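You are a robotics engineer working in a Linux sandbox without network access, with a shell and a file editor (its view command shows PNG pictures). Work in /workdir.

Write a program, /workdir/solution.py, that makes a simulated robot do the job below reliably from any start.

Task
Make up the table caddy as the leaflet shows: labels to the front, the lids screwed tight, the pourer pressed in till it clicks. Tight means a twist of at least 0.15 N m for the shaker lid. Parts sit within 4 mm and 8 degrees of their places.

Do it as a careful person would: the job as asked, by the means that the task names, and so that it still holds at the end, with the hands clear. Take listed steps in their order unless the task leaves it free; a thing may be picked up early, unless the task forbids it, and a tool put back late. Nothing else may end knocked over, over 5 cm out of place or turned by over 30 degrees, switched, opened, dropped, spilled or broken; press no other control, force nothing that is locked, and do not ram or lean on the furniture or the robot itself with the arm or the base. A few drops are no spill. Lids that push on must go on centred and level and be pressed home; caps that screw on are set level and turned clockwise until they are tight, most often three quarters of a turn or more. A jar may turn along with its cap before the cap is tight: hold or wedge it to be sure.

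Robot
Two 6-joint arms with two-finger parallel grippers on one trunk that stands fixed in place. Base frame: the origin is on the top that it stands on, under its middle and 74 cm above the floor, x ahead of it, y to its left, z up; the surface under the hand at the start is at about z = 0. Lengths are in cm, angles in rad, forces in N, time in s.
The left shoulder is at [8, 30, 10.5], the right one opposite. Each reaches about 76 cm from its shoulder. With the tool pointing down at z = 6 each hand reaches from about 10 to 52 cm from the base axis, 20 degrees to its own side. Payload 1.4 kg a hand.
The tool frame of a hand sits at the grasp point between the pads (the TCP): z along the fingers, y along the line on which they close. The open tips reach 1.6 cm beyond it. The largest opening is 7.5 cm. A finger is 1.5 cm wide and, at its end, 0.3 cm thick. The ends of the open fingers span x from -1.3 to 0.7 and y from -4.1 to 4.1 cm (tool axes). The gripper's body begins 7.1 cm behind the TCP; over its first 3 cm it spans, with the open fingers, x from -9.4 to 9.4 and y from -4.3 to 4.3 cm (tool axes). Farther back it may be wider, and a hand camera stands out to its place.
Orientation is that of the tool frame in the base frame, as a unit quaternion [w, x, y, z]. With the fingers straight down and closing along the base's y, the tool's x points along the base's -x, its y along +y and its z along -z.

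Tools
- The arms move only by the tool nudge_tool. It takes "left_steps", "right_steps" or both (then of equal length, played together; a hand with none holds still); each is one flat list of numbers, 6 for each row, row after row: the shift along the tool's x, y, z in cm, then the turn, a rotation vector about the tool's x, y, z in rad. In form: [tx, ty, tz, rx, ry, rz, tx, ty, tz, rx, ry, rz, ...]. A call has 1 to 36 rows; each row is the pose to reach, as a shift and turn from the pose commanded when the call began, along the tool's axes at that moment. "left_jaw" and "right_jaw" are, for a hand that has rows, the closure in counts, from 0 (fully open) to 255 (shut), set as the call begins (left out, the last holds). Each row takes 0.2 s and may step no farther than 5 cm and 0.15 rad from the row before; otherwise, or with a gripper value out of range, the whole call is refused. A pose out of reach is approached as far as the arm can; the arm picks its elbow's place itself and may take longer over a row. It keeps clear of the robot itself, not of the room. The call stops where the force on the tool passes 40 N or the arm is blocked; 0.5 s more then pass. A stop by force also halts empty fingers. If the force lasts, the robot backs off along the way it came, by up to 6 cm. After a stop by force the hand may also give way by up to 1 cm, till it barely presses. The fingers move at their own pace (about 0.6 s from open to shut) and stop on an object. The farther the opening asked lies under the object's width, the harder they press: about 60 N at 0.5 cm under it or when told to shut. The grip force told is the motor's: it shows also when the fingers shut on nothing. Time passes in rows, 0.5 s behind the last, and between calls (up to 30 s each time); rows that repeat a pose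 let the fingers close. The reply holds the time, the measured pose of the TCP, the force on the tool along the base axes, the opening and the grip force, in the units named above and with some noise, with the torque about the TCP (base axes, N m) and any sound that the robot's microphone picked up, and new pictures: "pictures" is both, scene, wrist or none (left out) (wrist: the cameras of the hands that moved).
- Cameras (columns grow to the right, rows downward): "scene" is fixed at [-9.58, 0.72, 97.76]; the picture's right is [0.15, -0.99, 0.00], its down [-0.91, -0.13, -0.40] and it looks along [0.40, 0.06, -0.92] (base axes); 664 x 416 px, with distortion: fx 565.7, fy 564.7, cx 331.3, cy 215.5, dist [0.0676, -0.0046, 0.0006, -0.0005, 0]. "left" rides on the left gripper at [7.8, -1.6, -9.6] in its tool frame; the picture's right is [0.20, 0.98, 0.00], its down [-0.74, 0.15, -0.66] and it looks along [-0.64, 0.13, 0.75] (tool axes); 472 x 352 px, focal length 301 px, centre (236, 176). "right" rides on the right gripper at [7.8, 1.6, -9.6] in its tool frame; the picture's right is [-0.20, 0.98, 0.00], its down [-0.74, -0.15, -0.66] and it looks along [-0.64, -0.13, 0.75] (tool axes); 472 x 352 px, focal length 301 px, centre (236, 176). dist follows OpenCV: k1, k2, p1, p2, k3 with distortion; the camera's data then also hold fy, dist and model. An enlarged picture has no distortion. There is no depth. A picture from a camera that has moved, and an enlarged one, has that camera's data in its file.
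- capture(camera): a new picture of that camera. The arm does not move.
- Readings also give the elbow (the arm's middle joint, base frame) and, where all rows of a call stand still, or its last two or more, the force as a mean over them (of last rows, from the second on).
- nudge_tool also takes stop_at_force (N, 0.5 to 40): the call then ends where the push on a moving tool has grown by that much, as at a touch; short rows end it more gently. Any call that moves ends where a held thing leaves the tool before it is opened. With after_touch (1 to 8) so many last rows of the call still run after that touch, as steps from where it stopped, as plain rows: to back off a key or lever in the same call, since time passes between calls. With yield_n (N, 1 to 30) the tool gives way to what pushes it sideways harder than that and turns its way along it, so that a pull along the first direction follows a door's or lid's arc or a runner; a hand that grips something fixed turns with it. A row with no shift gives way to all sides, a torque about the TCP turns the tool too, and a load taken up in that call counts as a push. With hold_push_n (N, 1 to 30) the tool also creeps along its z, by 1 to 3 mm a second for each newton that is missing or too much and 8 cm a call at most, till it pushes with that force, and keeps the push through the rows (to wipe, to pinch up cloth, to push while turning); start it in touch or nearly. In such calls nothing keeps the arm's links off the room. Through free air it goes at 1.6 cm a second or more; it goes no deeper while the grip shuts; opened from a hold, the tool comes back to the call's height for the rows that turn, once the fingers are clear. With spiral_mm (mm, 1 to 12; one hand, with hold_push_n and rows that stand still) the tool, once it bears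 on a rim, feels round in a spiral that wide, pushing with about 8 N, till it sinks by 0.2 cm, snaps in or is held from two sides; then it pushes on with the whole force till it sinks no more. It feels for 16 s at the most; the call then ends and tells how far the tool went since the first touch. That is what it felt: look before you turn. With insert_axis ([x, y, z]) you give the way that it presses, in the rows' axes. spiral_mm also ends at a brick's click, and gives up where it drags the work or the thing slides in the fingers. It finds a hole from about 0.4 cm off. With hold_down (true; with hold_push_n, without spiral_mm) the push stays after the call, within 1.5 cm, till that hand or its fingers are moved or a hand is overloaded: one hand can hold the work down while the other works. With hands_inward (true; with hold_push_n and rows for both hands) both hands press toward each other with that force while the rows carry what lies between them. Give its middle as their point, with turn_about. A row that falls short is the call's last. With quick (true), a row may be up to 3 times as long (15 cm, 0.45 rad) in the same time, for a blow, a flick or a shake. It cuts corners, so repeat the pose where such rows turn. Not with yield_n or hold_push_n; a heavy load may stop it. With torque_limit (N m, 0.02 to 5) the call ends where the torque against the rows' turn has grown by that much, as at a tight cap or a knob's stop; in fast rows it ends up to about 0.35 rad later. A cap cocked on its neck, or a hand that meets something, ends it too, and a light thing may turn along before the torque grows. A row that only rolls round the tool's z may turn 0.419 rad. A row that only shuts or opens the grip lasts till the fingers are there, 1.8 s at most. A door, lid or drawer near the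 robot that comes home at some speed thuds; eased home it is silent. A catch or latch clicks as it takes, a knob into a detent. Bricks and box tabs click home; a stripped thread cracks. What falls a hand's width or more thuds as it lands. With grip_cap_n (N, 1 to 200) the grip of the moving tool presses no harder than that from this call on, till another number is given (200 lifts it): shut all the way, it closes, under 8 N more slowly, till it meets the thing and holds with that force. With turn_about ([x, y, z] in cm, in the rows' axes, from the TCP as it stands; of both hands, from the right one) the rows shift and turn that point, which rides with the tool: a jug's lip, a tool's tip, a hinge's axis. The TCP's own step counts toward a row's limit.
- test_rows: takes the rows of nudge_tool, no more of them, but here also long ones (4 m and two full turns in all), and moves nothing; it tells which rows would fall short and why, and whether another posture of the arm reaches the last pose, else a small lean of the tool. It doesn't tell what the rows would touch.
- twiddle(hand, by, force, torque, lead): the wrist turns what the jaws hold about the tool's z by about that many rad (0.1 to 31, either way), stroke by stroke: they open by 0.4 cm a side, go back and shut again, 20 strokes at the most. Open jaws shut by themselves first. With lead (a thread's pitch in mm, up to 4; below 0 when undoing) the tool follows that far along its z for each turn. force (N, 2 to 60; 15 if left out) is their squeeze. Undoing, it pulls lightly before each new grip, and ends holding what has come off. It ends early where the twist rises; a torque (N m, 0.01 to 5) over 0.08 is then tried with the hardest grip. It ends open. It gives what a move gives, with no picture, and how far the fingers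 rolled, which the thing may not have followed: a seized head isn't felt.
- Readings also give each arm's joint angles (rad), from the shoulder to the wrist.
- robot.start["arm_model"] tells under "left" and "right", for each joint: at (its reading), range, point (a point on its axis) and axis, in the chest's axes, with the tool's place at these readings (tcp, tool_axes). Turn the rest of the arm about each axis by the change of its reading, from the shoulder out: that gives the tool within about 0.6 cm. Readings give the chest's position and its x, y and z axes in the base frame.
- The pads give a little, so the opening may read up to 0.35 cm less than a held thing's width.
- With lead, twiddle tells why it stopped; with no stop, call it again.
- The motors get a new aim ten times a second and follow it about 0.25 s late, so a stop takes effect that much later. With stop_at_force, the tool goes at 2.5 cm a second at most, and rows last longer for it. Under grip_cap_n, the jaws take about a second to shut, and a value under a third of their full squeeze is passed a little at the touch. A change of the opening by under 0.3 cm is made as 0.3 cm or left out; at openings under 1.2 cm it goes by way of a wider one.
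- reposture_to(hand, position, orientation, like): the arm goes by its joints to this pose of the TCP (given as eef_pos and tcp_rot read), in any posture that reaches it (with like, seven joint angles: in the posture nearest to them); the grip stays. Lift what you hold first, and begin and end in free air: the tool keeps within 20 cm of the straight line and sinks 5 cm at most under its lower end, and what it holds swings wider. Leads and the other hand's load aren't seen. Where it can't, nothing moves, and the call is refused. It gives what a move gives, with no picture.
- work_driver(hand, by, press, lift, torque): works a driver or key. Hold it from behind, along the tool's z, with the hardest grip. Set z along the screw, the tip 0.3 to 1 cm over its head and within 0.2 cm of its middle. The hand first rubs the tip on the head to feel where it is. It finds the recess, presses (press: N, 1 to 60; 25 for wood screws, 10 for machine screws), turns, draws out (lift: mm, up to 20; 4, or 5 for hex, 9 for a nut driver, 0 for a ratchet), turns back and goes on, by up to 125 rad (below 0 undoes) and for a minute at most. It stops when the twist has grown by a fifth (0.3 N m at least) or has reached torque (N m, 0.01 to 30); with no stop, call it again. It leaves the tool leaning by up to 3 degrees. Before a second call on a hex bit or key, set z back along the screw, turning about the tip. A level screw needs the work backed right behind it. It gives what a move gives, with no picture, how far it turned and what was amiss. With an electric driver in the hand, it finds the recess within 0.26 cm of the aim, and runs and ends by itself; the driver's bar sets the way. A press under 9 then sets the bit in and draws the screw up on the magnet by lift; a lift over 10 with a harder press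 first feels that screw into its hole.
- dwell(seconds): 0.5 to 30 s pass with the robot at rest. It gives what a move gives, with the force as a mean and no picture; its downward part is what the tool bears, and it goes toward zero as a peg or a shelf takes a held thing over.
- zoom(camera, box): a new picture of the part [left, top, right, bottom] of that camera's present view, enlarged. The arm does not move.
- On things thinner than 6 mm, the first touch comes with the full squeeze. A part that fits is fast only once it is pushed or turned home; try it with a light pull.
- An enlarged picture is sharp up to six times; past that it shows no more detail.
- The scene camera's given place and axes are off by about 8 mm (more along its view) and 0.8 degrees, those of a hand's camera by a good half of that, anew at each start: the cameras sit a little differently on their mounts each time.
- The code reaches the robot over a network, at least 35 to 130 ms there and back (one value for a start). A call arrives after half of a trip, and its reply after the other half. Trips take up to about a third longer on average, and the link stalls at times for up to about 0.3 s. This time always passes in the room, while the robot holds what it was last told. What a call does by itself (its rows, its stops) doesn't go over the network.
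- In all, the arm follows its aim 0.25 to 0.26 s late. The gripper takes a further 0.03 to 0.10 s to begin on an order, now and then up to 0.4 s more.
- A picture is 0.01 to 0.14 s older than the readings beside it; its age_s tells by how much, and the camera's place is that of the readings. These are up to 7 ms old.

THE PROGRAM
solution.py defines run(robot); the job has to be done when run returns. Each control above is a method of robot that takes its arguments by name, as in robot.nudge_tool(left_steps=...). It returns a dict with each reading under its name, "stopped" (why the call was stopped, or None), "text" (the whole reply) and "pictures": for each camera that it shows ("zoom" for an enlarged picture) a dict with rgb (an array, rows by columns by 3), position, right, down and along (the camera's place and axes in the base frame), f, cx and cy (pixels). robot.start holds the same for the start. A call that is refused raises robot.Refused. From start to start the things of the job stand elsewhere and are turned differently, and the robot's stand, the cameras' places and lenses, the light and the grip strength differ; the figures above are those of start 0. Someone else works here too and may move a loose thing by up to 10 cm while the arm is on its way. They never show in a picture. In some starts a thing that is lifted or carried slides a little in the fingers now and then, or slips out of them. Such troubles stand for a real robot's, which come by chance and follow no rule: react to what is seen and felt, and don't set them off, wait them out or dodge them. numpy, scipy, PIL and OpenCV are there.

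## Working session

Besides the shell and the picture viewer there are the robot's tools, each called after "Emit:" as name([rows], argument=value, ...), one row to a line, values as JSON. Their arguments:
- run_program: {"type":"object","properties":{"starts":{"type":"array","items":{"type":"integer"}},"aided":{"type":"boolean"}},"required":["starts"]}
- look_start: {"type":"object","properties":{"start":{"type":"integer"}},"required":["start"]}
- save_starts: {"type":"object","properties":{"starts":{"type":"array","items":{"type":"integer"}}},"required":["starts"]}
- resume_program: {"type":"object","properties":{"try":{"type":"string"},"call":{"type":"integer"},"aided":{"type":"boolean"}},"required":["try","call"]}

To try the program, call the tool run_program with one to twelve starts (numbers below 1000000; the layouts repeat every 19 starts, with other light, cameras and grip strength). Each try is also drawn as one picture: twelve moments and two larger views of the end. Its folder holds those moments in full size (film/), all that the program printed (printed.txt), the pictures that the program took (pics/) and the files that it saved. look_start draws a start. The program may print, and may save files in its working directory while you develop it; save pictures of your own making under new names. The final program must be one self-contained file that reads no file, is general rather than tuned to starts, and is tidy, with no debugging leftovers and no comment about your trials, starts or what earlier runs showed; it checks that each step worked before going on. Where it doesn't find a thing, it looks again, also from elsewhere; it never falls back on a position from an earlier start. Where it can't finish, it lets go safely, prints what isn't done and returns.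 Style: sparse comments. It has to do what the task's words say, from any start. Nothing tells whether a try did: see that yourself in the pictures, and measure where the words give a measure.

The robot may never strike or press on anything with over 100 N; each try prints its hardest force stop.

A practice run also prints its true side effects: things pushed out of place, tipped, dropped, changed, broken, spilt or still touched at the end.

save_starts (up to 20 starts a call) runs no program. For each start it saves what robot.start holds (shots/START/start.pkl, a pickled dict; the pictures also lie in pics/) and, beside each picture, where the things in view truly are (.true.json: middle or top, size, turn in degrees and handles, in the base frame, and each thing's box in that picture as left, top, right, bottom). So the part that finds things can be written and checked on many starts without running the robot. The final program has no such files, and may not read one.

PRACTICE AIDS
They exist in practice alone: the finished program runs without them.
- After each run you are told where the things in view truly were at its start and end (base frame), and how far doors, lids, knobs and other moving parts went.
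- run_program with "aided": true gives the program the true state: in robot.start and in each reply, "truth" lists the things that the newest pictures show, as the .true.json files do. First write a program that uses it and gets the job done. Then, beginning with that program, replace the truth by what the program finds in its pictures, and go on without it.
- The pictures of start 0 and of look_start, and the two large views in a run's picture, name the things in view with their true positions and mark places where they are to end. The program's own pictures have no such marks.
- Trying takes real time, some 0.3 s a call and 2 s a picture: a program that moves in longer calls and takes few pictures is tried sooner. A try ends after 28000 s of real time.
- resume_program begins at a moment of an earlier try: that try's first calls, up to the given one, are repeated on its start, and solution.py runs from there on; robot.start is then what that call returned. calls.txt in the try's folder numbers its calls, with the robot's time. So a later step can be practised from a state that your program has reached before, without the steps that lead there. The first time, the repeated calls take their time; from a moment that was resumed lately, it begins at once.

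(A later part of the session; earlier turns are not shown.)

```bash
cd /workdir && cat src/a_geom.py src/b_vision.py src/c_shapes.py
```

```text
"""Makes up the table caddy with two arms, guided by their hand cameras. Lengths in cm, angles in rad."""
import contextlib
import copy
import itertools
from dataclasses import dataclass, field
from functools import partial

import cv2
import numpy as np
from scipy.spatial.transform import Rotation

UP = np.array([0.0, 0.0, 1.0])
norm = np.linalg.norm


class Trouble(Exception):
    """A step did not work; it may be tried afresh."""


# ---------------------------------------------------------------- poses

def pose(R=None, p=(0.0, 0.0, 0.0)):
    R, p = np.eye(3) if R is None else np.asarray(R), np.asarray(p, float)
    T = np.zeros(np.broadcast_shapes(R.shape[:-2], p.shape[:-1]) + (4, 4))
    T[..., :3, :3], T[..., :3, 3], T[..., 3, 3] = R, p, 1.0
    return T


def shift(p):
    return pose(None, p)


def inv(T):
    Rt = np.swapaxes(T[..., :3, :3], -1, -2)
    return pose(Rt, -(Rt @ T[..., :3, 3:])[..., 0])


def rot(axis, angle):
    angle = np.asarray(angle, float)
    R = np.zeros(angle.shape + (3, 3))
    j, k = (axis + 1) % 3, (axis + 2) % 3
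    R[..., axis, axis] = 1.0
    R[..., j, j] = R[..., k, k] = np.cos(angle)
    R[..., k, j], R[..., j, k] = np.sin(angle), -np.sin(angle)
    return R


def spin(axis, angle):
    return pose(rot(axis, angle))


def twist(x):
    """Pose from a shift and a rotation vector."""
    x = np.asarray(x, float)
    R = Rotation.from_rotvec(x[..., 3:].reshape(-1, 3)).as_matrix()
    return pose(R.reshape(x.shape[:-1] + (3, 3)), x[..., :3])


def untwist(T):
    w = Rotation.from_matrix(T[..., :3, :3].reshape(-1, 3, 3)).as_rotvec()
    return np.concatenate([T[..., :3, 3], w.reshape(T.shape[:-2] + (3,))], -1)


def adjoint(T):
    """Carries a small shift and turn from the frame T into the frame that T is given in."""
    R = T[:3, :3]
    return np.block([[R, np.cross(T[:3, 3], R.T).T], [np.zeros((3, 3)), R]])


def apply(T, P):
    """Points P (n, 3) or (3,) carried by one pose or by a stack of poses."""
    P = np.asarray(P, float)
    if P.ndim == 1:
        return T[..., :3, :3] @ P + T[..., :3, 3]
    return P @ np.swapaxes(T[..., :3, :3], -1, -2) + T[..., None, :3, 3]


def unit(v):
    return v / (norm(v, axis=-1, keepdims=True) + 1e-12)


def apart(A, B):
    """Distance and angle between two poses."""
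    x = untwist(inv(A) @ B)
    return norm(x[..., :3], axis=-1), norm(x[..., 3:], axis=-1)


def between(A, B, fractions):
    return A @ twist(np.outer(fractions, untwist(inv(A) @ B)))


def grid(*axes):
    return np.array(list(itertools.product(*axes)), float)


def wrap(angle, period=2 * np.pi):
    return (angle + period / 2) % period - period / 2


# ---------------------------------------------------------------- kinematics

SIDES = {"left": 1.0, "right": -1.0}
AXES = (2, 1, 1, 1, 0, 2)
LINKS = np.array([[0, 0, 0], [2, 0, 10.5], [0, 0, 26.4], [24.5, 0, 6], [0, 0, -7.4], [0, 0, 0]], float)
FLANGE = pose(np.diag([-1.0, 1.0, -1.0]), (-4.4, 0.0, -16.63))
LOWER = np.array([-2.2, -1.45, -1.15, -3.05, -1.45, -2.03])
UPPER = np.array([2.2, 2.0, 1.42, -0.05, 1.45, 2.03])


def forward(q):
    """Tool pose, joint points and joint axes in the frame of the arm's foot."""
    R = np.broadcast_to(np.eye(3), q.shape[:-1] + (3, 3))
    p, points, axes = np.zeros(q.shape[:-1] + (3,)), [], []
    for i in range(6):
        p = p + R @ LINKS[i]
        points.append(p)
        axes.append(R[..., AXES[i]])
        R = R @ rot(AXES[i], q[..., i])
    return pose(R, p) @ FLANGE, np.stack(points, -2), np.stack(axes, -2)


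def backward(T):
    """Elbow-up joint angles for a tool pose; NaN where it is out of reach."""
    W = T @ inv(FLANGE)
    p = W[..., :3, 3]
    turn = np.arctan2(p[..., 1], p[..., 0])
    N = rot(2, -turn) @ W[..., :3, :3]
    pitch = np.arctan2(N[..., 0, 2], N[..., 2, 2])
    r = np.hypot(p[..., 0], p[..., 1]) - LINKS[4, 2] * np.sin(pitch) - LINKS[1, 0]
    z = p[..., 2] - LINKS[4, 2] * np.cos(pitch) - LINKS[1, 2]
    upper, fore = norm(LINKS[2]), norm(LINKS[3])
    with np.errstate(invalid="ignore"):
        bend = np.arccos((r * r + z * z - upper ** 2 - fore ** 2) / (2 * upper * fore))
    shoulder = np.arctan2(r, z) - np.arctan2(fore * np.sin(bend), upper + fore * np.cos(bend))
    elbow = bend - np.arctan2(LINKS[3, 0], LINKS[3, 2])
    return np.stack([turn, shoulder, elbow, pitch - shoulder - elbow,
                     -np.arcsin(np.clip(N[..., 1, 2], -1, 1)), np.arctan2(N[..., 1, 0], N[..., 1, 1])], -1)


def gravity_torques(q):
    T, p, axes = forward(q)
    centres = np.stack([p[..., 1, :], (p[..., 1, :] + p[..., 2, :]) / 2, (p[..., 2, :] + p[..., 3, :]) / 2,
                        p[..., 4, :], p[..., 5, :], apply(T, (-4.0, 0.0, -10.0))], -2)
    weight = 0.0981 * np.array([0.2, 1.47, 1.0, 0.47, 0.4, 0.9])[:, None]
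    beyond = np.cumsum((weight * centres)[..., ::-1, :], -2)[..., ::-1, :] - np.cumsum(weight[::-1], 0)[::-1] * p
    return (np.cross(beyond, -UP) * axes).sum(-1)


def room_to_limits(q):
    return np.nan_to_num(np.minimum(q - LOWER, UPPER - q).min(-1), nan=-1.0)


def hand_spheres(side, opening):
    """Spheres (x, y, z, radius) that fill the fingers, the gripper's body and the camera, in the tool frame."""
    profile = [(1.45, -0.8, 0.3), (0.7, -1.5, 0.4), (0.0, -2.1, 0.5), (-1.0, -3.0, 0.7), (-2.0, -4.0, 1.0),
               (-3.0, -5.1, 1.35), (-4.0, -6.3, 1.7), (-5.0, -8.0, 2.15), (-6.3, -10.3, 2.7)]
    out = []
    for z, back, thick in profile:
        r = thick / 2
        for x in np.linspace(back + r, 0.75 - r, int((0.75 - back) / (0.9 + r)) + 2):
            out += [(x, s * (opening / 2 + r), z, r) for s in (-1, 1)]
    out += [(x, y, -7.9, 1.35) for x in (-8.9, -6.7, -4.4, -2.3, -0.5) for y in (-3.4, -1.1, 1.1, 3.4)]
    out += [(-4.4, 0, -11, 3.3), (-4.4, 0, -14, 3.3), (-8.4, 0, -10.3, 1.8), (8.5, -1.7 * side, -10.5, 2.2)]
    out += [(x, -0.17 * (x + 1.5) * side, -11.8 + 0.1 * x, 0.9) for x in (0.0, 1.7, 3.4, 5.1)]
    return np.array(out)
from a_geom import *  # BUILD
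from scipy.spatial import ConvexHull


# ---------------------------------------------------------------- shapes

def loft(rings, n=32):
    """Corners of a body with rounded-square sections, each given as (height, half width[, corner radius])."""
    a = (np.arange(n) + 0.5) * 2 * np.pi / n
    way = np.c_[np.cos(a), np.sin(a)]
    out = []
    for z, half, *corner in rings:
        r = corner[0] if corner else half
        out.append(np.c_[np.sign(way) * (half - r) + way * r, np.full(n, z)])
    return np.concatenate(out)


def block(lo, hi):
    return grid(*zip(lo, hi))


def faces_of(corners):
    return np.unique(ConvexHull(corners).equations.round(5), axis=0)


def hidden(P, eye, faces, slack=0.03):
    """Whether a convex body lies between the points and the eye."""
    depth = P @ faces[:, :3].T + faces[:, 3] + slack
    rate = (eye - P) @ faces[:, :3].T
    t = -depth / np.where(np.abs(rate) < 1e-9, 1e-9, rate)
    enter = np.where(rate <= -1e-9, t, 0.0).max(1)
    leave = np.where(rate > -1e-9, t, 1.0).min(1)
    return np.maximum(enter, 0) < np.minimum(leave, 1)


class Shape:
    """The edges that a thing shows in a picture, as sample points, and the convex bodies that hide them."""

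    def __init__(self, step):
        self.step, self.bodies = step, []
        self.P, self.D, self.N = np.zeros((0, 3)), np.zeros((0, 3)), np.zeros((0, 2, 3))
        self.crease, self.weight = np.zeros(0, bool), np.zeros(0)

    def edge(self, a, b, normals, crease, weight):
        a, b = np.asarray(a, float), np.asarray(b, float)
        n = max(1, round(norm(b - a) / self.step))
        self.P = np.r_[self.P, a + np.outer((np.arange(n) + 0.5) / n, b - a)]
        self.D = np.r_[self.D, np.tile(unit(b - a), (n, 1))]
        self.N = np.r_[self.N, np.tile(normals, (n, 1, 1))]
        self.crease = np.r_[self.crease, [crease] * n]
        self.weight = np.r_[self.weight, [weight * min(1.0, norm(b - a) / self.step)] * n]

    def line(self, points, closed=True, facing=(0, 0, 0), weight=1.0):
        points = list(points)
        for a, b in zip(points, points[1:] + points[:closed]):
            self.edge(a, b, np.array([facing, facing], float), True, weight)
        return self

    def body(self, corners, opaque=True, weight=1.0, crease=0.5):
        hull = ConvexHull(corners)
        for i, others in enumerate(hull.neighbors):
            for k, j in enumerate(others):
                normals = hull.equations[[i, j], :3]
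                bend = np.arccos(min(1.0, normals[0] @ normals[1]))
                if i < j and bend > 0.01:
                    self.edge(*corners[np.delete(hull.simplices[i], k)], normals, bend > crease, weight)
        return self.screen(corners) if opaque else self

    def screen(self, corners):
        self.bodies.append(faces_of(corners))
        return self

    def above(self, height):
        part, keep = copy.copy(self), self.P[:, 2] > height
        part.P, part.D, part.N, part.crease, part.weight = (a[keep] for a in (self.P, self.D, self.N, self.crease, self.weight))
        return part

    def facing(self, eye):
        front = ((eye[..., None, :] - self.P)[..., None, :] * self.N).sum(-1) >= 0
        return np.where(self.crease, front.any(-1), front[..., 0] != front[..., 1])

    def seen(self, eye):
        index = np.flatnonzero(self.facing(eye))
        for faces in self.bodies:
            index = index[~hidden(self.P[index], eye, faces)]
        return index


# ---------------------------------------------------------------- pictures

class Shot:
    """A picture, the pose of its camera, and what is known to stand in its way."""

    def __init__(self, picture, T):
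        self.rgb, self.T = np.asarray(picture["rgb"]), T
        self.f, self.c = float(picture["f"]), np.array([picture["cx"], picture["cy"]]) - 0.5
        self.size = np.array(self.rgb.shape[1::-1])
        self.smooth = cv2.GaussianBlur(self.rgb.astype(np.float32), (0, 0), 0.7)
        self.covered = np.zeros(self.rgb.shape[:2], np.uint8)
        self.screens, self.cache = [], {}

    @property
    def eye(self):
        return self.T[:3, 3]

    def pixels(self, Q):
        return Q[..., :2] / np.maximum(Q[..., 2:], 0.5) * self.f + self.c

    def project(self, P):
        return self.pixels(apply(inv(self.T), P))

    def rays(self, uv):
        return unit(np.c_[(uv - self.c) / self.f, np.ones(len(uv))] @ self.T[:3, :3].T)

    def at(self, image, uv):
        i = np.clip(np.rint(uv), 0, self.size - 1).astype(int)
        return image[i[..., 1], i[..., 0]]

    def sample(self, image, uv):
        uv = uv.astype(np.float32)
        return cv2.remap(image, uv[..., 0], uv[..., 1], cv2.INTER_LINEAR, borderMode=cv2.BORDER_REPLICATE)

    def open_at(self, uv):
        return ((uv > 2) & (uv < self.size - 3)).all(-1) & (self.at(self.covered, uv) == 0)

    def cover(self, corners, grow):
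        """Marks the outline of a convex body, given in the camera's frame, as hidden."""
        corners = corners[corners[:, 2] > 0.5]
        hull = cv2.convexHull(np.clip(self.pixels(corners), -9000, 9000).astype(np.int32))
        cv2.fillConvexPoly(self.covered, hull, 1)
        cv2.polylines(self.covered, [hull], True, 1, max(1, int(2 * grow * self.f)))

    def clear(self, P, but=None):
        free = np.ones(len(P), bool)
        for owner, T, faces in self.screens:
            if owner is not but:
                free &= ~hidden(apply(inv(T), P), apply(inv(T), self.eye), faces, 0.0)
        return free

    def edge_maps(self, blur):
        """For twelve directions, how clearly an edge runs across them near each pixel, up to 127."""
        if "edges" not in self.cache:
            image = np.log(self.smooth + 20)
            gx, gy = cv2.Sobel(image, -1, 1, 0) / 8, cv2.Sobel(image, -1, 0, 1) / 8
            xx, xy, yy = (gx * gx).sum(2), (gx * gy).sum(2), (gy * gy).sum(2)
            maps = []
            for c, s in zip(np.cos(np.arange(12) * np.pi / 12).tolist(), np.sin(np.arange(12) * np.pi / 12).tolist()):
                energy = np.maximum(c * c * xx + 2 * c * s * xy + s * s * yy, 0)
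                clarity = np.sqrt(energy) / (np.sqrt(energy) + 0.04) * (energy / (xx + yy + 1e-9)) ** 3
                maps.append(np.uint8(np.rint(127 * clarity)))
            self.cache["edges"] = maps
        if blur not in self.cache:
            disc = cv2.getStructuringElement(cv2.MORPH_ELLIPSE, (2 * blur + 1,) * 2)
            maps = np.array([cv2.GaussianBlur(cv2.dilate(m, disc), (0, 0), blur) for m in self.cache["edges"]])
            self.cache[blur] = (maps.view(np.int8) - np.int8(np.rint(0.8 * maps.mean(0)))) * (self.covered == 0)
        return self.cache[blur]

    def edges_across(self, uv, normal, reach):
        """Offsets and strengths of the edges met along each normal."""
        steps = np.arange(-reach - 1, reach + 1.01, 0.5)
        line = uv[:, None] + normal[:, None] * steps[:, None]
        along = (normal[:, ::-1] * (-1, 1))[:, None]
        profile = sum(self.sample(self.smooth, line + k * along) for k in (-2, -1, 0, 1, 2)) / 5
        slope = norm(profile[:, 2:] - profile[:, :-2], axis=2)
        a, b, c = slope[:, :-2], slope[:, 1:-1], slope[:, 2:]
        peak = (b >= a) & (b > c)
        contrast = peak * b / (profile[:, 2:-2].mean(2) + 20)
        return steps[2:-2] + peak * 0.25 * (a - c) / np.minimum(a - 2 * b + c, -1e-9), contrast / (contrast + 0.04)


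def image_normals(Q, D):
    t = unit(D[..., :2] * Q[..., 2:] - Q[..., :2] * D[..., 2:])
    return t[..., ::-1] * (-1, 1)


def edge_scores(shape, poses, shot, blur, most=120):
    """For many poses at once: the summed agreement with the picture's edges, and the amount in view."""
    maps, M = shot.edge_maps(blur), inv(shot.T) @ poses
    eyes = inv(M)[:, :3, 3]
    index = shape.seen(eyes.mean(0)) if eyes.std(0).max() < 6 else np.flatnonzero(shape.crease)
    total = shape.weight[index].sum()
    index = index[::len(index) // most + 1]
    weight = shape.weight[index] * total / max(shape.weight[index].sum(), 1e-9)
    score, amount = [], []
    for part in np.array_split(M, len(M) // 2000 + 1):
        Q = apply(part, shape.P[index])
        uv, n = shot.pixels(Q), image_normals(Q, shape.D[index] @ np.swapaxes(part[:, :3, :3], 1, 2))
        w = shot.open_at(uv) * (Q[..., 2] > 1) * weight
        i = np.clip(np.rint(uv), 0, shot.size - 1).astype(int)
        way = np.rint(np.arctan2(n[..., 1], n[..., 0]) * 12 / np.pi).astype(int) % 12
        score.append((maps[way, i[..., 1], i[..., 0]] * w).sum(1) / 127)
        amount.append(w.sum(1))
    return np.concatenate(score), np.concatenate(amount)


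@dataclass
class Fit:
    T: np.ndarray
    score: float = 0.0
    amount: float = 0.0
    info: np.ndarray = field(default_factory=lambda: np.zeros((6, 6)))
    colour: float = 0.0
    views: list = ()  # the pose as each picture alone shows it

    @property
    def support(self):
        return self.score / max(self.amount, 1e-9)


def stiffness(*sigmas):
    return np.diag(1.0 / np.square(sigmas))


def fit_edges(shape, T, shots, prior, widths=(4, 3, 2, 1.4, 1, 0.8), play=0.0, anchor=None, owner=None):
    """Draws a shape's pose onto the edges in the shots.

    prior is the information that holds it to the anchor pose. Each shot may be off sideways by about play,
    and in scale to match.
    """
    anchor, play = T if anchor is None else anchor, max(play, 1e-4)
    size = 6 + 3 * len(shots)
    slips, result = np.zeros(size - 6), Fit(T)
    hold = np.zeros((size, size))
    hold[:6, :6] = prior
    hold[6:, 6:] = stiffness(*np.ravel([[play * s.f / norm(s.eye - T[:3, 3])] * 2 + [play / 4] for s in shots]))
    for width in widths:
        rows = []
        for k, shot in enumerate(shots):
            M = inv(shot.T) @ T
            index = shape.seen(inv(M)[:3, 3])
            Q = apply(M, shape.P[index])
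            spread = shot.pixels(Q) - shot.pixels(apply(M, shape.P.mean(0)))
            uv = shot.pixels(Q) + slips[3 * k:3 * k + 2] + slips[3 * k + 2] * spread
            keep = shot.open_at(uv) & (Q[:, 2] > 1) & shot.clear(apply(T, shape.P[index]), owner)
            if keep.sum() < 4:
                continue
            index, Q, uv = index[keep], Q[keep], uv[keep]
            n = image_normals(Q, shape.D[index] @ M[:3, :3].T)
            g = (shot.f / Q[:, 2:] * np.c_[n, -(n * Q[:, :2]).sum(1) / Q[:, 2]]) @ M[:3, :3]
            J = np.zeros((len(n), size))
            J[:, :6] = np.c_[g, np.cross(shape.P[index], g)]
            J[:, 6 + 3 * k:9 + 3 * k] = np.c_[n, (n * spread[keep]).sum(1)]
            rows.append((J, *shot.edges_across(uv, n, int(3 * width) + 1), shape.weight[index]))
        if not rows:
            return Fit(T)
        J, offset, strength, weight = (np.concatenate(part) for part in zip(*rows))
        away, x = np.r_[untwist(inv(anchor) @ T), slips], np.zeros(size)
        for _ in range(4):
            w = strength * np.exp(-0.5 * ((offset - (J @ x)[:, None]) / width) ** 2)
            best = w.argmax(1)[:, None]
            w, miss = np.take_along_axis(w, best, 1)[:, 0], np.take_along_axis(offset, best, 1)[:, 0]
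            H = J.T @ (J * (weight * w * w)[:, None]) / width ** 2
            x = np.linalg.solve(H + hold, J.T @ (weight * w * w * miss) / width ** 2 - hold @ away)
        T, slips = T @ twist(x[:6]), slips + x[6:]
        result = Fit(T, float(weight @ w), float(weight.sum()), H[:6, :6])
    return result


def sweep(shape, T, shot, reach):
    """Poses of the shape, near T, that suit a shot whose camera may point wrongly by up to reach (rad)."""
    centre = apply(inv(shot.T) @ T, shape.P.mean(0))
    aim = twist(np.r_[0, 0, 0, unit(np.cross(UP, centre)) * np.arccos(unit(centre)[2])])
    poses, step = T[None], 5 / shot.f
    for blur, turns, rolls, depths in ((3, np.arange(-reach, reach + step, step), (-0.07, 0, 0.07), (0,)),
                                       (1, np.arange(-3, 4) * 0.4 * step, (-0.03, 0, 0.03), (-1, 0, 1))):
        moves = shot.T @ aim @ twist(grid([0], [0], depths, turns, turns, rolls)) @ inv(shot.T @ aim)
        picked = []
        for start in poses:
            tried = moves @ start
            picked += list(tried[distinct(tried[:, :3, 3], edge_scores(shape, tried, shot, blur)[0], 1.0,
                                          4 if len(poses) == 1 else 1)])
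        poses = np.array(picked)
    return poses


def distinct(points, scores, gap, count):
    """Indices of the best-scoring points that lie at least gap apart."""
    scores, out = np.array(scores, float), []
    while len(out) < count and np.isfinite(scores).any():
        out.append(int(np.nanargmax(scores)))
        scores[norm(points - points[out[-1]], axis=1) < gap] = -np.inf
    return out
from b_vision import *  # BUILD


# ---------------------------------------------------------------- the things

POCKETS = {"cheese": 11.7, "chilli": 3.9, "oregano": -3.9, "oil": -11.7}
POCKET_X, POCKET_HALF, CADDY_FLOOR, CADDY_TOP = -1.42, 2.47, 0.73, 3.03
SLOT = np.array([3.7, 0.0, 4.6])
BOARD_TOP, POCKET_FLOOR = 0.8, 1.0


@dataclass(eq=False)
class Solid:
    """A box whose upright edges may be rounded."""
    T: np.ndarray
    half: np.ndarray
    corner: float = 0.0

    def distance(self, P):
        d = np.abs(P) - self.half
        side = d[..., :2] + self.corner
        side = norm(np.maximum(side, 0), axis=-1) + np.minimum(side.max(-1), 0) - self.corner
        return np.hypot(np.maximum(side, 0), np.maximum(d[..., 2], 0)) + np.minimum(np.maximum(side, d[..., 2]), 0)


def slab(lo, hi, corner=0.0, T=np.eye(4)):
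    return Solid(T @ shift(np.add(lo, hi) / 2), np.subtract(hi, lo) / 2, corner)


def post(half, z0, z1, corner=None):
    return slab((-half, -half, z0), (half, half, z1), half if corner is None else corner)


@dataclass(eq=False)
class Kind:
    """How a thing looks and what room it takes. Its frame lies in its underside, with the front toward -x."""
    shape: Shape
    solids: list
    height: float = 0.0
    round: bool = False
    sides: int = 2
    weight: float = 0.0
    rests: list = ()  # the ways in which it may rest: how it is turned, and how high a stand lifts it
    tumbles: list = ()  # further ways after a fall, propped on other things

    def __post_init__(self):
        self.middle = self.heart = np.array([0.0, 0.0, self.height / 2])
        self.corners = np.concatenate([apply(s.T, loft([(z, s.half[0], s.corner) for z in (-s.half[2], s.half[2])], 16)
                                             if s.corner else block(-s.half, s.half)) for s in self.solids])
        self.symmetries = spin(2, np.linspace(0, 2 * np.pi, 360 if self.round else self.sides, endpoint=False))

    def coloured(self, corners, blob):
        """Notes the convex part that has the thing's colour, as points with outward normals as long as their areas."""
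        hull, random = ConvexHull(corners), np.random.default_rng(0)
        triangles = corners[hull.simplices]
        areas = np.cumsum(norm(np.cross(triangles[:, 1] - triangles[:, 0], triangles[:, 2] - triangles[:, 0]), axis=1))
        i = np.searchsorted(areas, (np.arange(120) + 0.5) / 120 * areas[-1])
        P = (random.dirichlet((1, 1, 1), 120)[..., None] * triangles[i]).sum(1)
        self.skin, self.heart, self.blob = np.c_[P, hull.equations[i, :3] * hull.area / 120], corners.mean(0), blob
        return self

    def seated(self, T, floors):
        """The like pose in which it rests level on one of the floors, if that is near."""
        up = T[2, :3]
        for R, lift in self.rests:
            flat = np.r_[unit(up[:2]) * norm(R[2, :2]), R[2, 2]] if self.round else R[2]
            for want in flat @ rot(2, np.arange(4) * np.pi / 2):
                if abs(abs(want[2]) - 0.5) > 0.49 and up @ want > np.cos(0.1):
                    S = T @ shift(self.heart) @ twist(np.r_[0, 0, 0, np.cross(want, up)]) @ shift(-self.heart)
                    drops = apply(S, self.corners)[:, 2].min() - np.array(floors) - lift
                    if np.abs(drops).min() < 0.8:
                        return shift(-UP * drops[np.abs(drops).argmin()]) @ S
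        return None


def rests(tilts, headings, rolls=(0,), lift=0.0):
    """Resting turns of a thing tipped toward each heading and rolled about its own axis; degrees."""
    return [(rot(2, h) @ rot(1, t) @ rot(2, r), lift) for t, h, r in np.radians(grid(tilts, headings, rolls))]


def rectangle(x, y, z, dx, dy):
    return [(x - dx, y - dy, z), (x + dx, y - dy, z), (x + dx, y + dy, z), (x - dx, y + dy, z)]


def caddy_kind():
    shape, half, ridge = Shape(0.7), POCKET_HALF, SLOT[2]
    section = [(-5, -0.07), (-5, 3.0), (2.35, 3.06), (2.41, ridge), (4.97, ridge), (5, 0.07)]
    for x, z in section:
        shape.line([(x, -15.48, z), (x, 15.48, z)], closed=False)
    for y in (-15.48, 15.48):
        shape.line([(x, y, z) for x, z in section])
    for y in POCKETS.values():
        for level in (CADDY_TOP, CADDY_FLOOR):
            shape.line([(x, dy, z - 0.015 * (x - POCKET_X)) for x, dy, z in rectangle(POCKET_X, y, level, half, half)])
        shape.line([(-5.05, y + dy, z) for z, dy, _ in rectangle(1.78, 0, 0, 0.83, 2.62)], facing=(-1, 0, 0),
                   weight=0.5)
    shape.line(rectangle(*SLOT, 0.35, 1.1))
    walls = [-15.4] + sorted(y + s * (half + 0.03) for y in POCKETS.values() for s in (-1, 1)) + [15.4]
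    for a, b in zip(walls[::2], walls[1::2]):
        shape.screen(block((-4.9, a, 0), (4.9, b, 2.95)))
    for x0, x1, top in ((-4.9, 4.9, 0.65), (-4.95, POCKET_X - half, 3.0), (POCKET_X + half, 4.9, 2.97), (2.45, 4.95, 4.55)):
        shape.screen(block((x0, -15.4, 0), (x1, 15.4, top)))
    return Kind(shape, [slab((-5, -15.5, 0), (5, 15.5, CADDY_TOP)), slab((2.4, -15.5, 0), (5, 15.5, ridge))], ridge)


def jar_kind(level, shoulder, neck, foot, lip, height, label, weight):
    contents = loft([(0.38, 2.05, 0.82), (level, 2.05, 0.82)])
    glass = loft([(-0.03, 2.13, 0.82), (0.08, 2.3, 0.85), (shoulder, 2.3, 0.85), (foot, neck + 0.08)])
    shape = Shape(0.4).body(contents).body(glass, opaque=False, weight=0.5, crease=np.pi)
    shape.body(loft([(foot, neck), (lip, neck)]), opaque=False, weight=0.5, crease=np.pi)
    shape.line(loft([(lip, neck)]), weight=0.4).line(loft([(height - 0.1, neck)]), weight=0.2)
    kind = Kind(shape, [post(2.3, 0, shoulder, 0.8), post(2.2, shoulder, foot), post(neck + 0.1, foot, height)], height,
                sides=4, weight=weight)
    kind.rests = (rests([0], [0], range(0, 90, 15)) + rests([18], range(0, 360, 45), range(0, 88, 22))
                  + rests([90], range(0, 360, 15), [0, 45]))
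    kind.tumbles = rests([36, 54, 72, 108], range(0, 360, 20), [0, 30, 60])
    kind.neck, kind.label = shape.above(level + 0.9), label
    return kind.coloured(contents, 2.0)


def pourer_kind():
    shape = Shape(0.2).body(loft([(1.32, 1.25), (2.49, 1.25), (2.78, 0.9)]))
    shape.body(loft([(2.78, 0.42), (6.35, 0.19)], 16)).body(loft([(0, 0.65), (1.32, 0.75)]), weight=0.5)
    kind = Kind(shape, [post(0.9, 0, 1.33), post(1.25, 1.33, 2.75), post(0.45, 2.75, 6.4)], 6.4, True)
    kind.rests = rests([0], [0], lift=0.1) + rests([90], range(0, 360, 15))
    kind.tumbles = rests([25, 48, 70, 112, 135, 158], range(0, 360, 20))
    return kind.coloured(loft([(0.1, 0.7), (1.33, 1.25), (2.7, 1.1)]), 1.2)


def lid_kind():
    kind = Kind(Shape(0.3).body(loft([(0, 2.2), (1.44, 2.2), (1.8, 1.8)])), [post(2.2, 0, 1.8)], 1.8, True)
    kind.rests = rests([0], [0]) + rests([19], range(0, 360, 30))
    kind.tumbles = rests([42, 66, 90], range(0, 360, 20))
    return kind.coloured(loft([(1.78, 1.4), (1.8, 1.4)]), 1.4)


def sign_kind():
    kind = boxes_kind(0.4, (0.24, 0.97, 0, 8.9), (0.24, 2.78, 8.9, 14.15))
    kind.shape = Shape(0.4)
    for half, z0, z1 in ((0.97, 0, 9.17), (2.76, 8.87, 14.05)):
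        bevelled = [block((-0.24, -half, z0) + cut, (0.24, half, z1) - cut) for cut in 0.08 * (1 - np.eye(3))]
        kind.shape.body(np.concatenate(bevelled), crease=np.pi)
    kind.rests = rests([0], [0], range(-90, 90, 10), 0.5) + rests([90], range(0, 360, 10))
    kind.tumbles = rests([20, 38, 56, 73, 107], range(0, 360, 10))
    return kind.coloured(block((-0.24, -2.78, 8.9), (0.24, 2.78, 14.15)), 1.5)


def boxes_kind(step, *boxes):
    shape = Shape(step)
    for x, y, z0, z1 in boxes:
        shape.body(block((-x, -y, z0), (x, y, z1)))
    return Kind(shape, [slab((-x, -y, z0), (x, y, z1)) for x, y, z0, z1 in boxes], boxes[-1][-1])


def leaflet_kind():
    shape, sheet = Shape(1.5), shift((-9.15, 0, 0)) @ spin(1, np.pi / 6)
    shape.line(apply(sheet, [(0, y, z) for z, y, _ in rectangle(15, 0, 0, 14.8, 21)]))
    for z in (13.7, 26.7):
        shape.line(apply(sheet, [(0, -20.2, z), (0, 20.2, z)]), closed=False)
    for y in np.arange(-2, 3) * 10.1:
        shape.line(apply(sheet, [(0, y, 1), (0, y, 26.7)]), closed=False)
    return Kind(shape, [slab((-0.3, -21, 0), (5, 21, 30.3), T=sheet), slab((0, -21, 0), (9.7, 21, 15))], 26.5)


CADDY, LEAFLET, LID, POURER, SIGN = caddy_kind(), leaflet_kind(), lid_kind(), pourer_kind(), sign_kind()
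SHAKER = jar_kind(5.55, 5.96, 1.86, 6.5, 7.88, 8.2, 3.8, 1.4)
CRUET = jar_kind(7.92, 8.5, 1.17, 10.0, 12.25, 12.6, 4.7, 2.3)
REST = boxes_kind(0.5, (2, 3, 0, 0.3), (1.0, 2.0, 0.3, 3.45))
BOARD = boxes_kind(1.0, (12.95, 8.97, 0, BOARD_TOP))
CUP = Kind(Shape(0.3).body(loft([(0, 1.24), (1.5, 1.24)])), [post(1.25, 0, 1.5)], 1.5, True)
CUP_ON_BOARD = (-7.5, -4.5, BOARD_TOP)
PRINT = {"cheese": (2.95, 0.55, -1), "chilli": (2.95, 0.72, 1), "oregano": (3.0, 0.46, 1), "oil": (2.05, 0.95, 1)}


def finger_corners(opening):
    """Corners of convex pieces that enclose the fingers and the palm, in the tool frame."""
    profile = [(1.62, -0.8, 0.3), (-1.5, -3.6, 0.8), (-4.0, -6.3, 1.75), (-6.0, -10.2, 2.7), (-7.2, -10.2, 2.7)]
    pieces = [block((-10, -max(opening / 2 + 2.7, 5.2), -9), (0.9, max(opening / 2 + 2.7, 5.2), -6.5))]
    for s, pair in itertools.product((-1, 1), zip(profile, profile[1:])):
        pieces.append(np.array([(x, s * (opening / 2 + y), z) for z, back, thick in pair
                                for x in (back, 0.75) for y in (0, thick)]))
    return pieces
```

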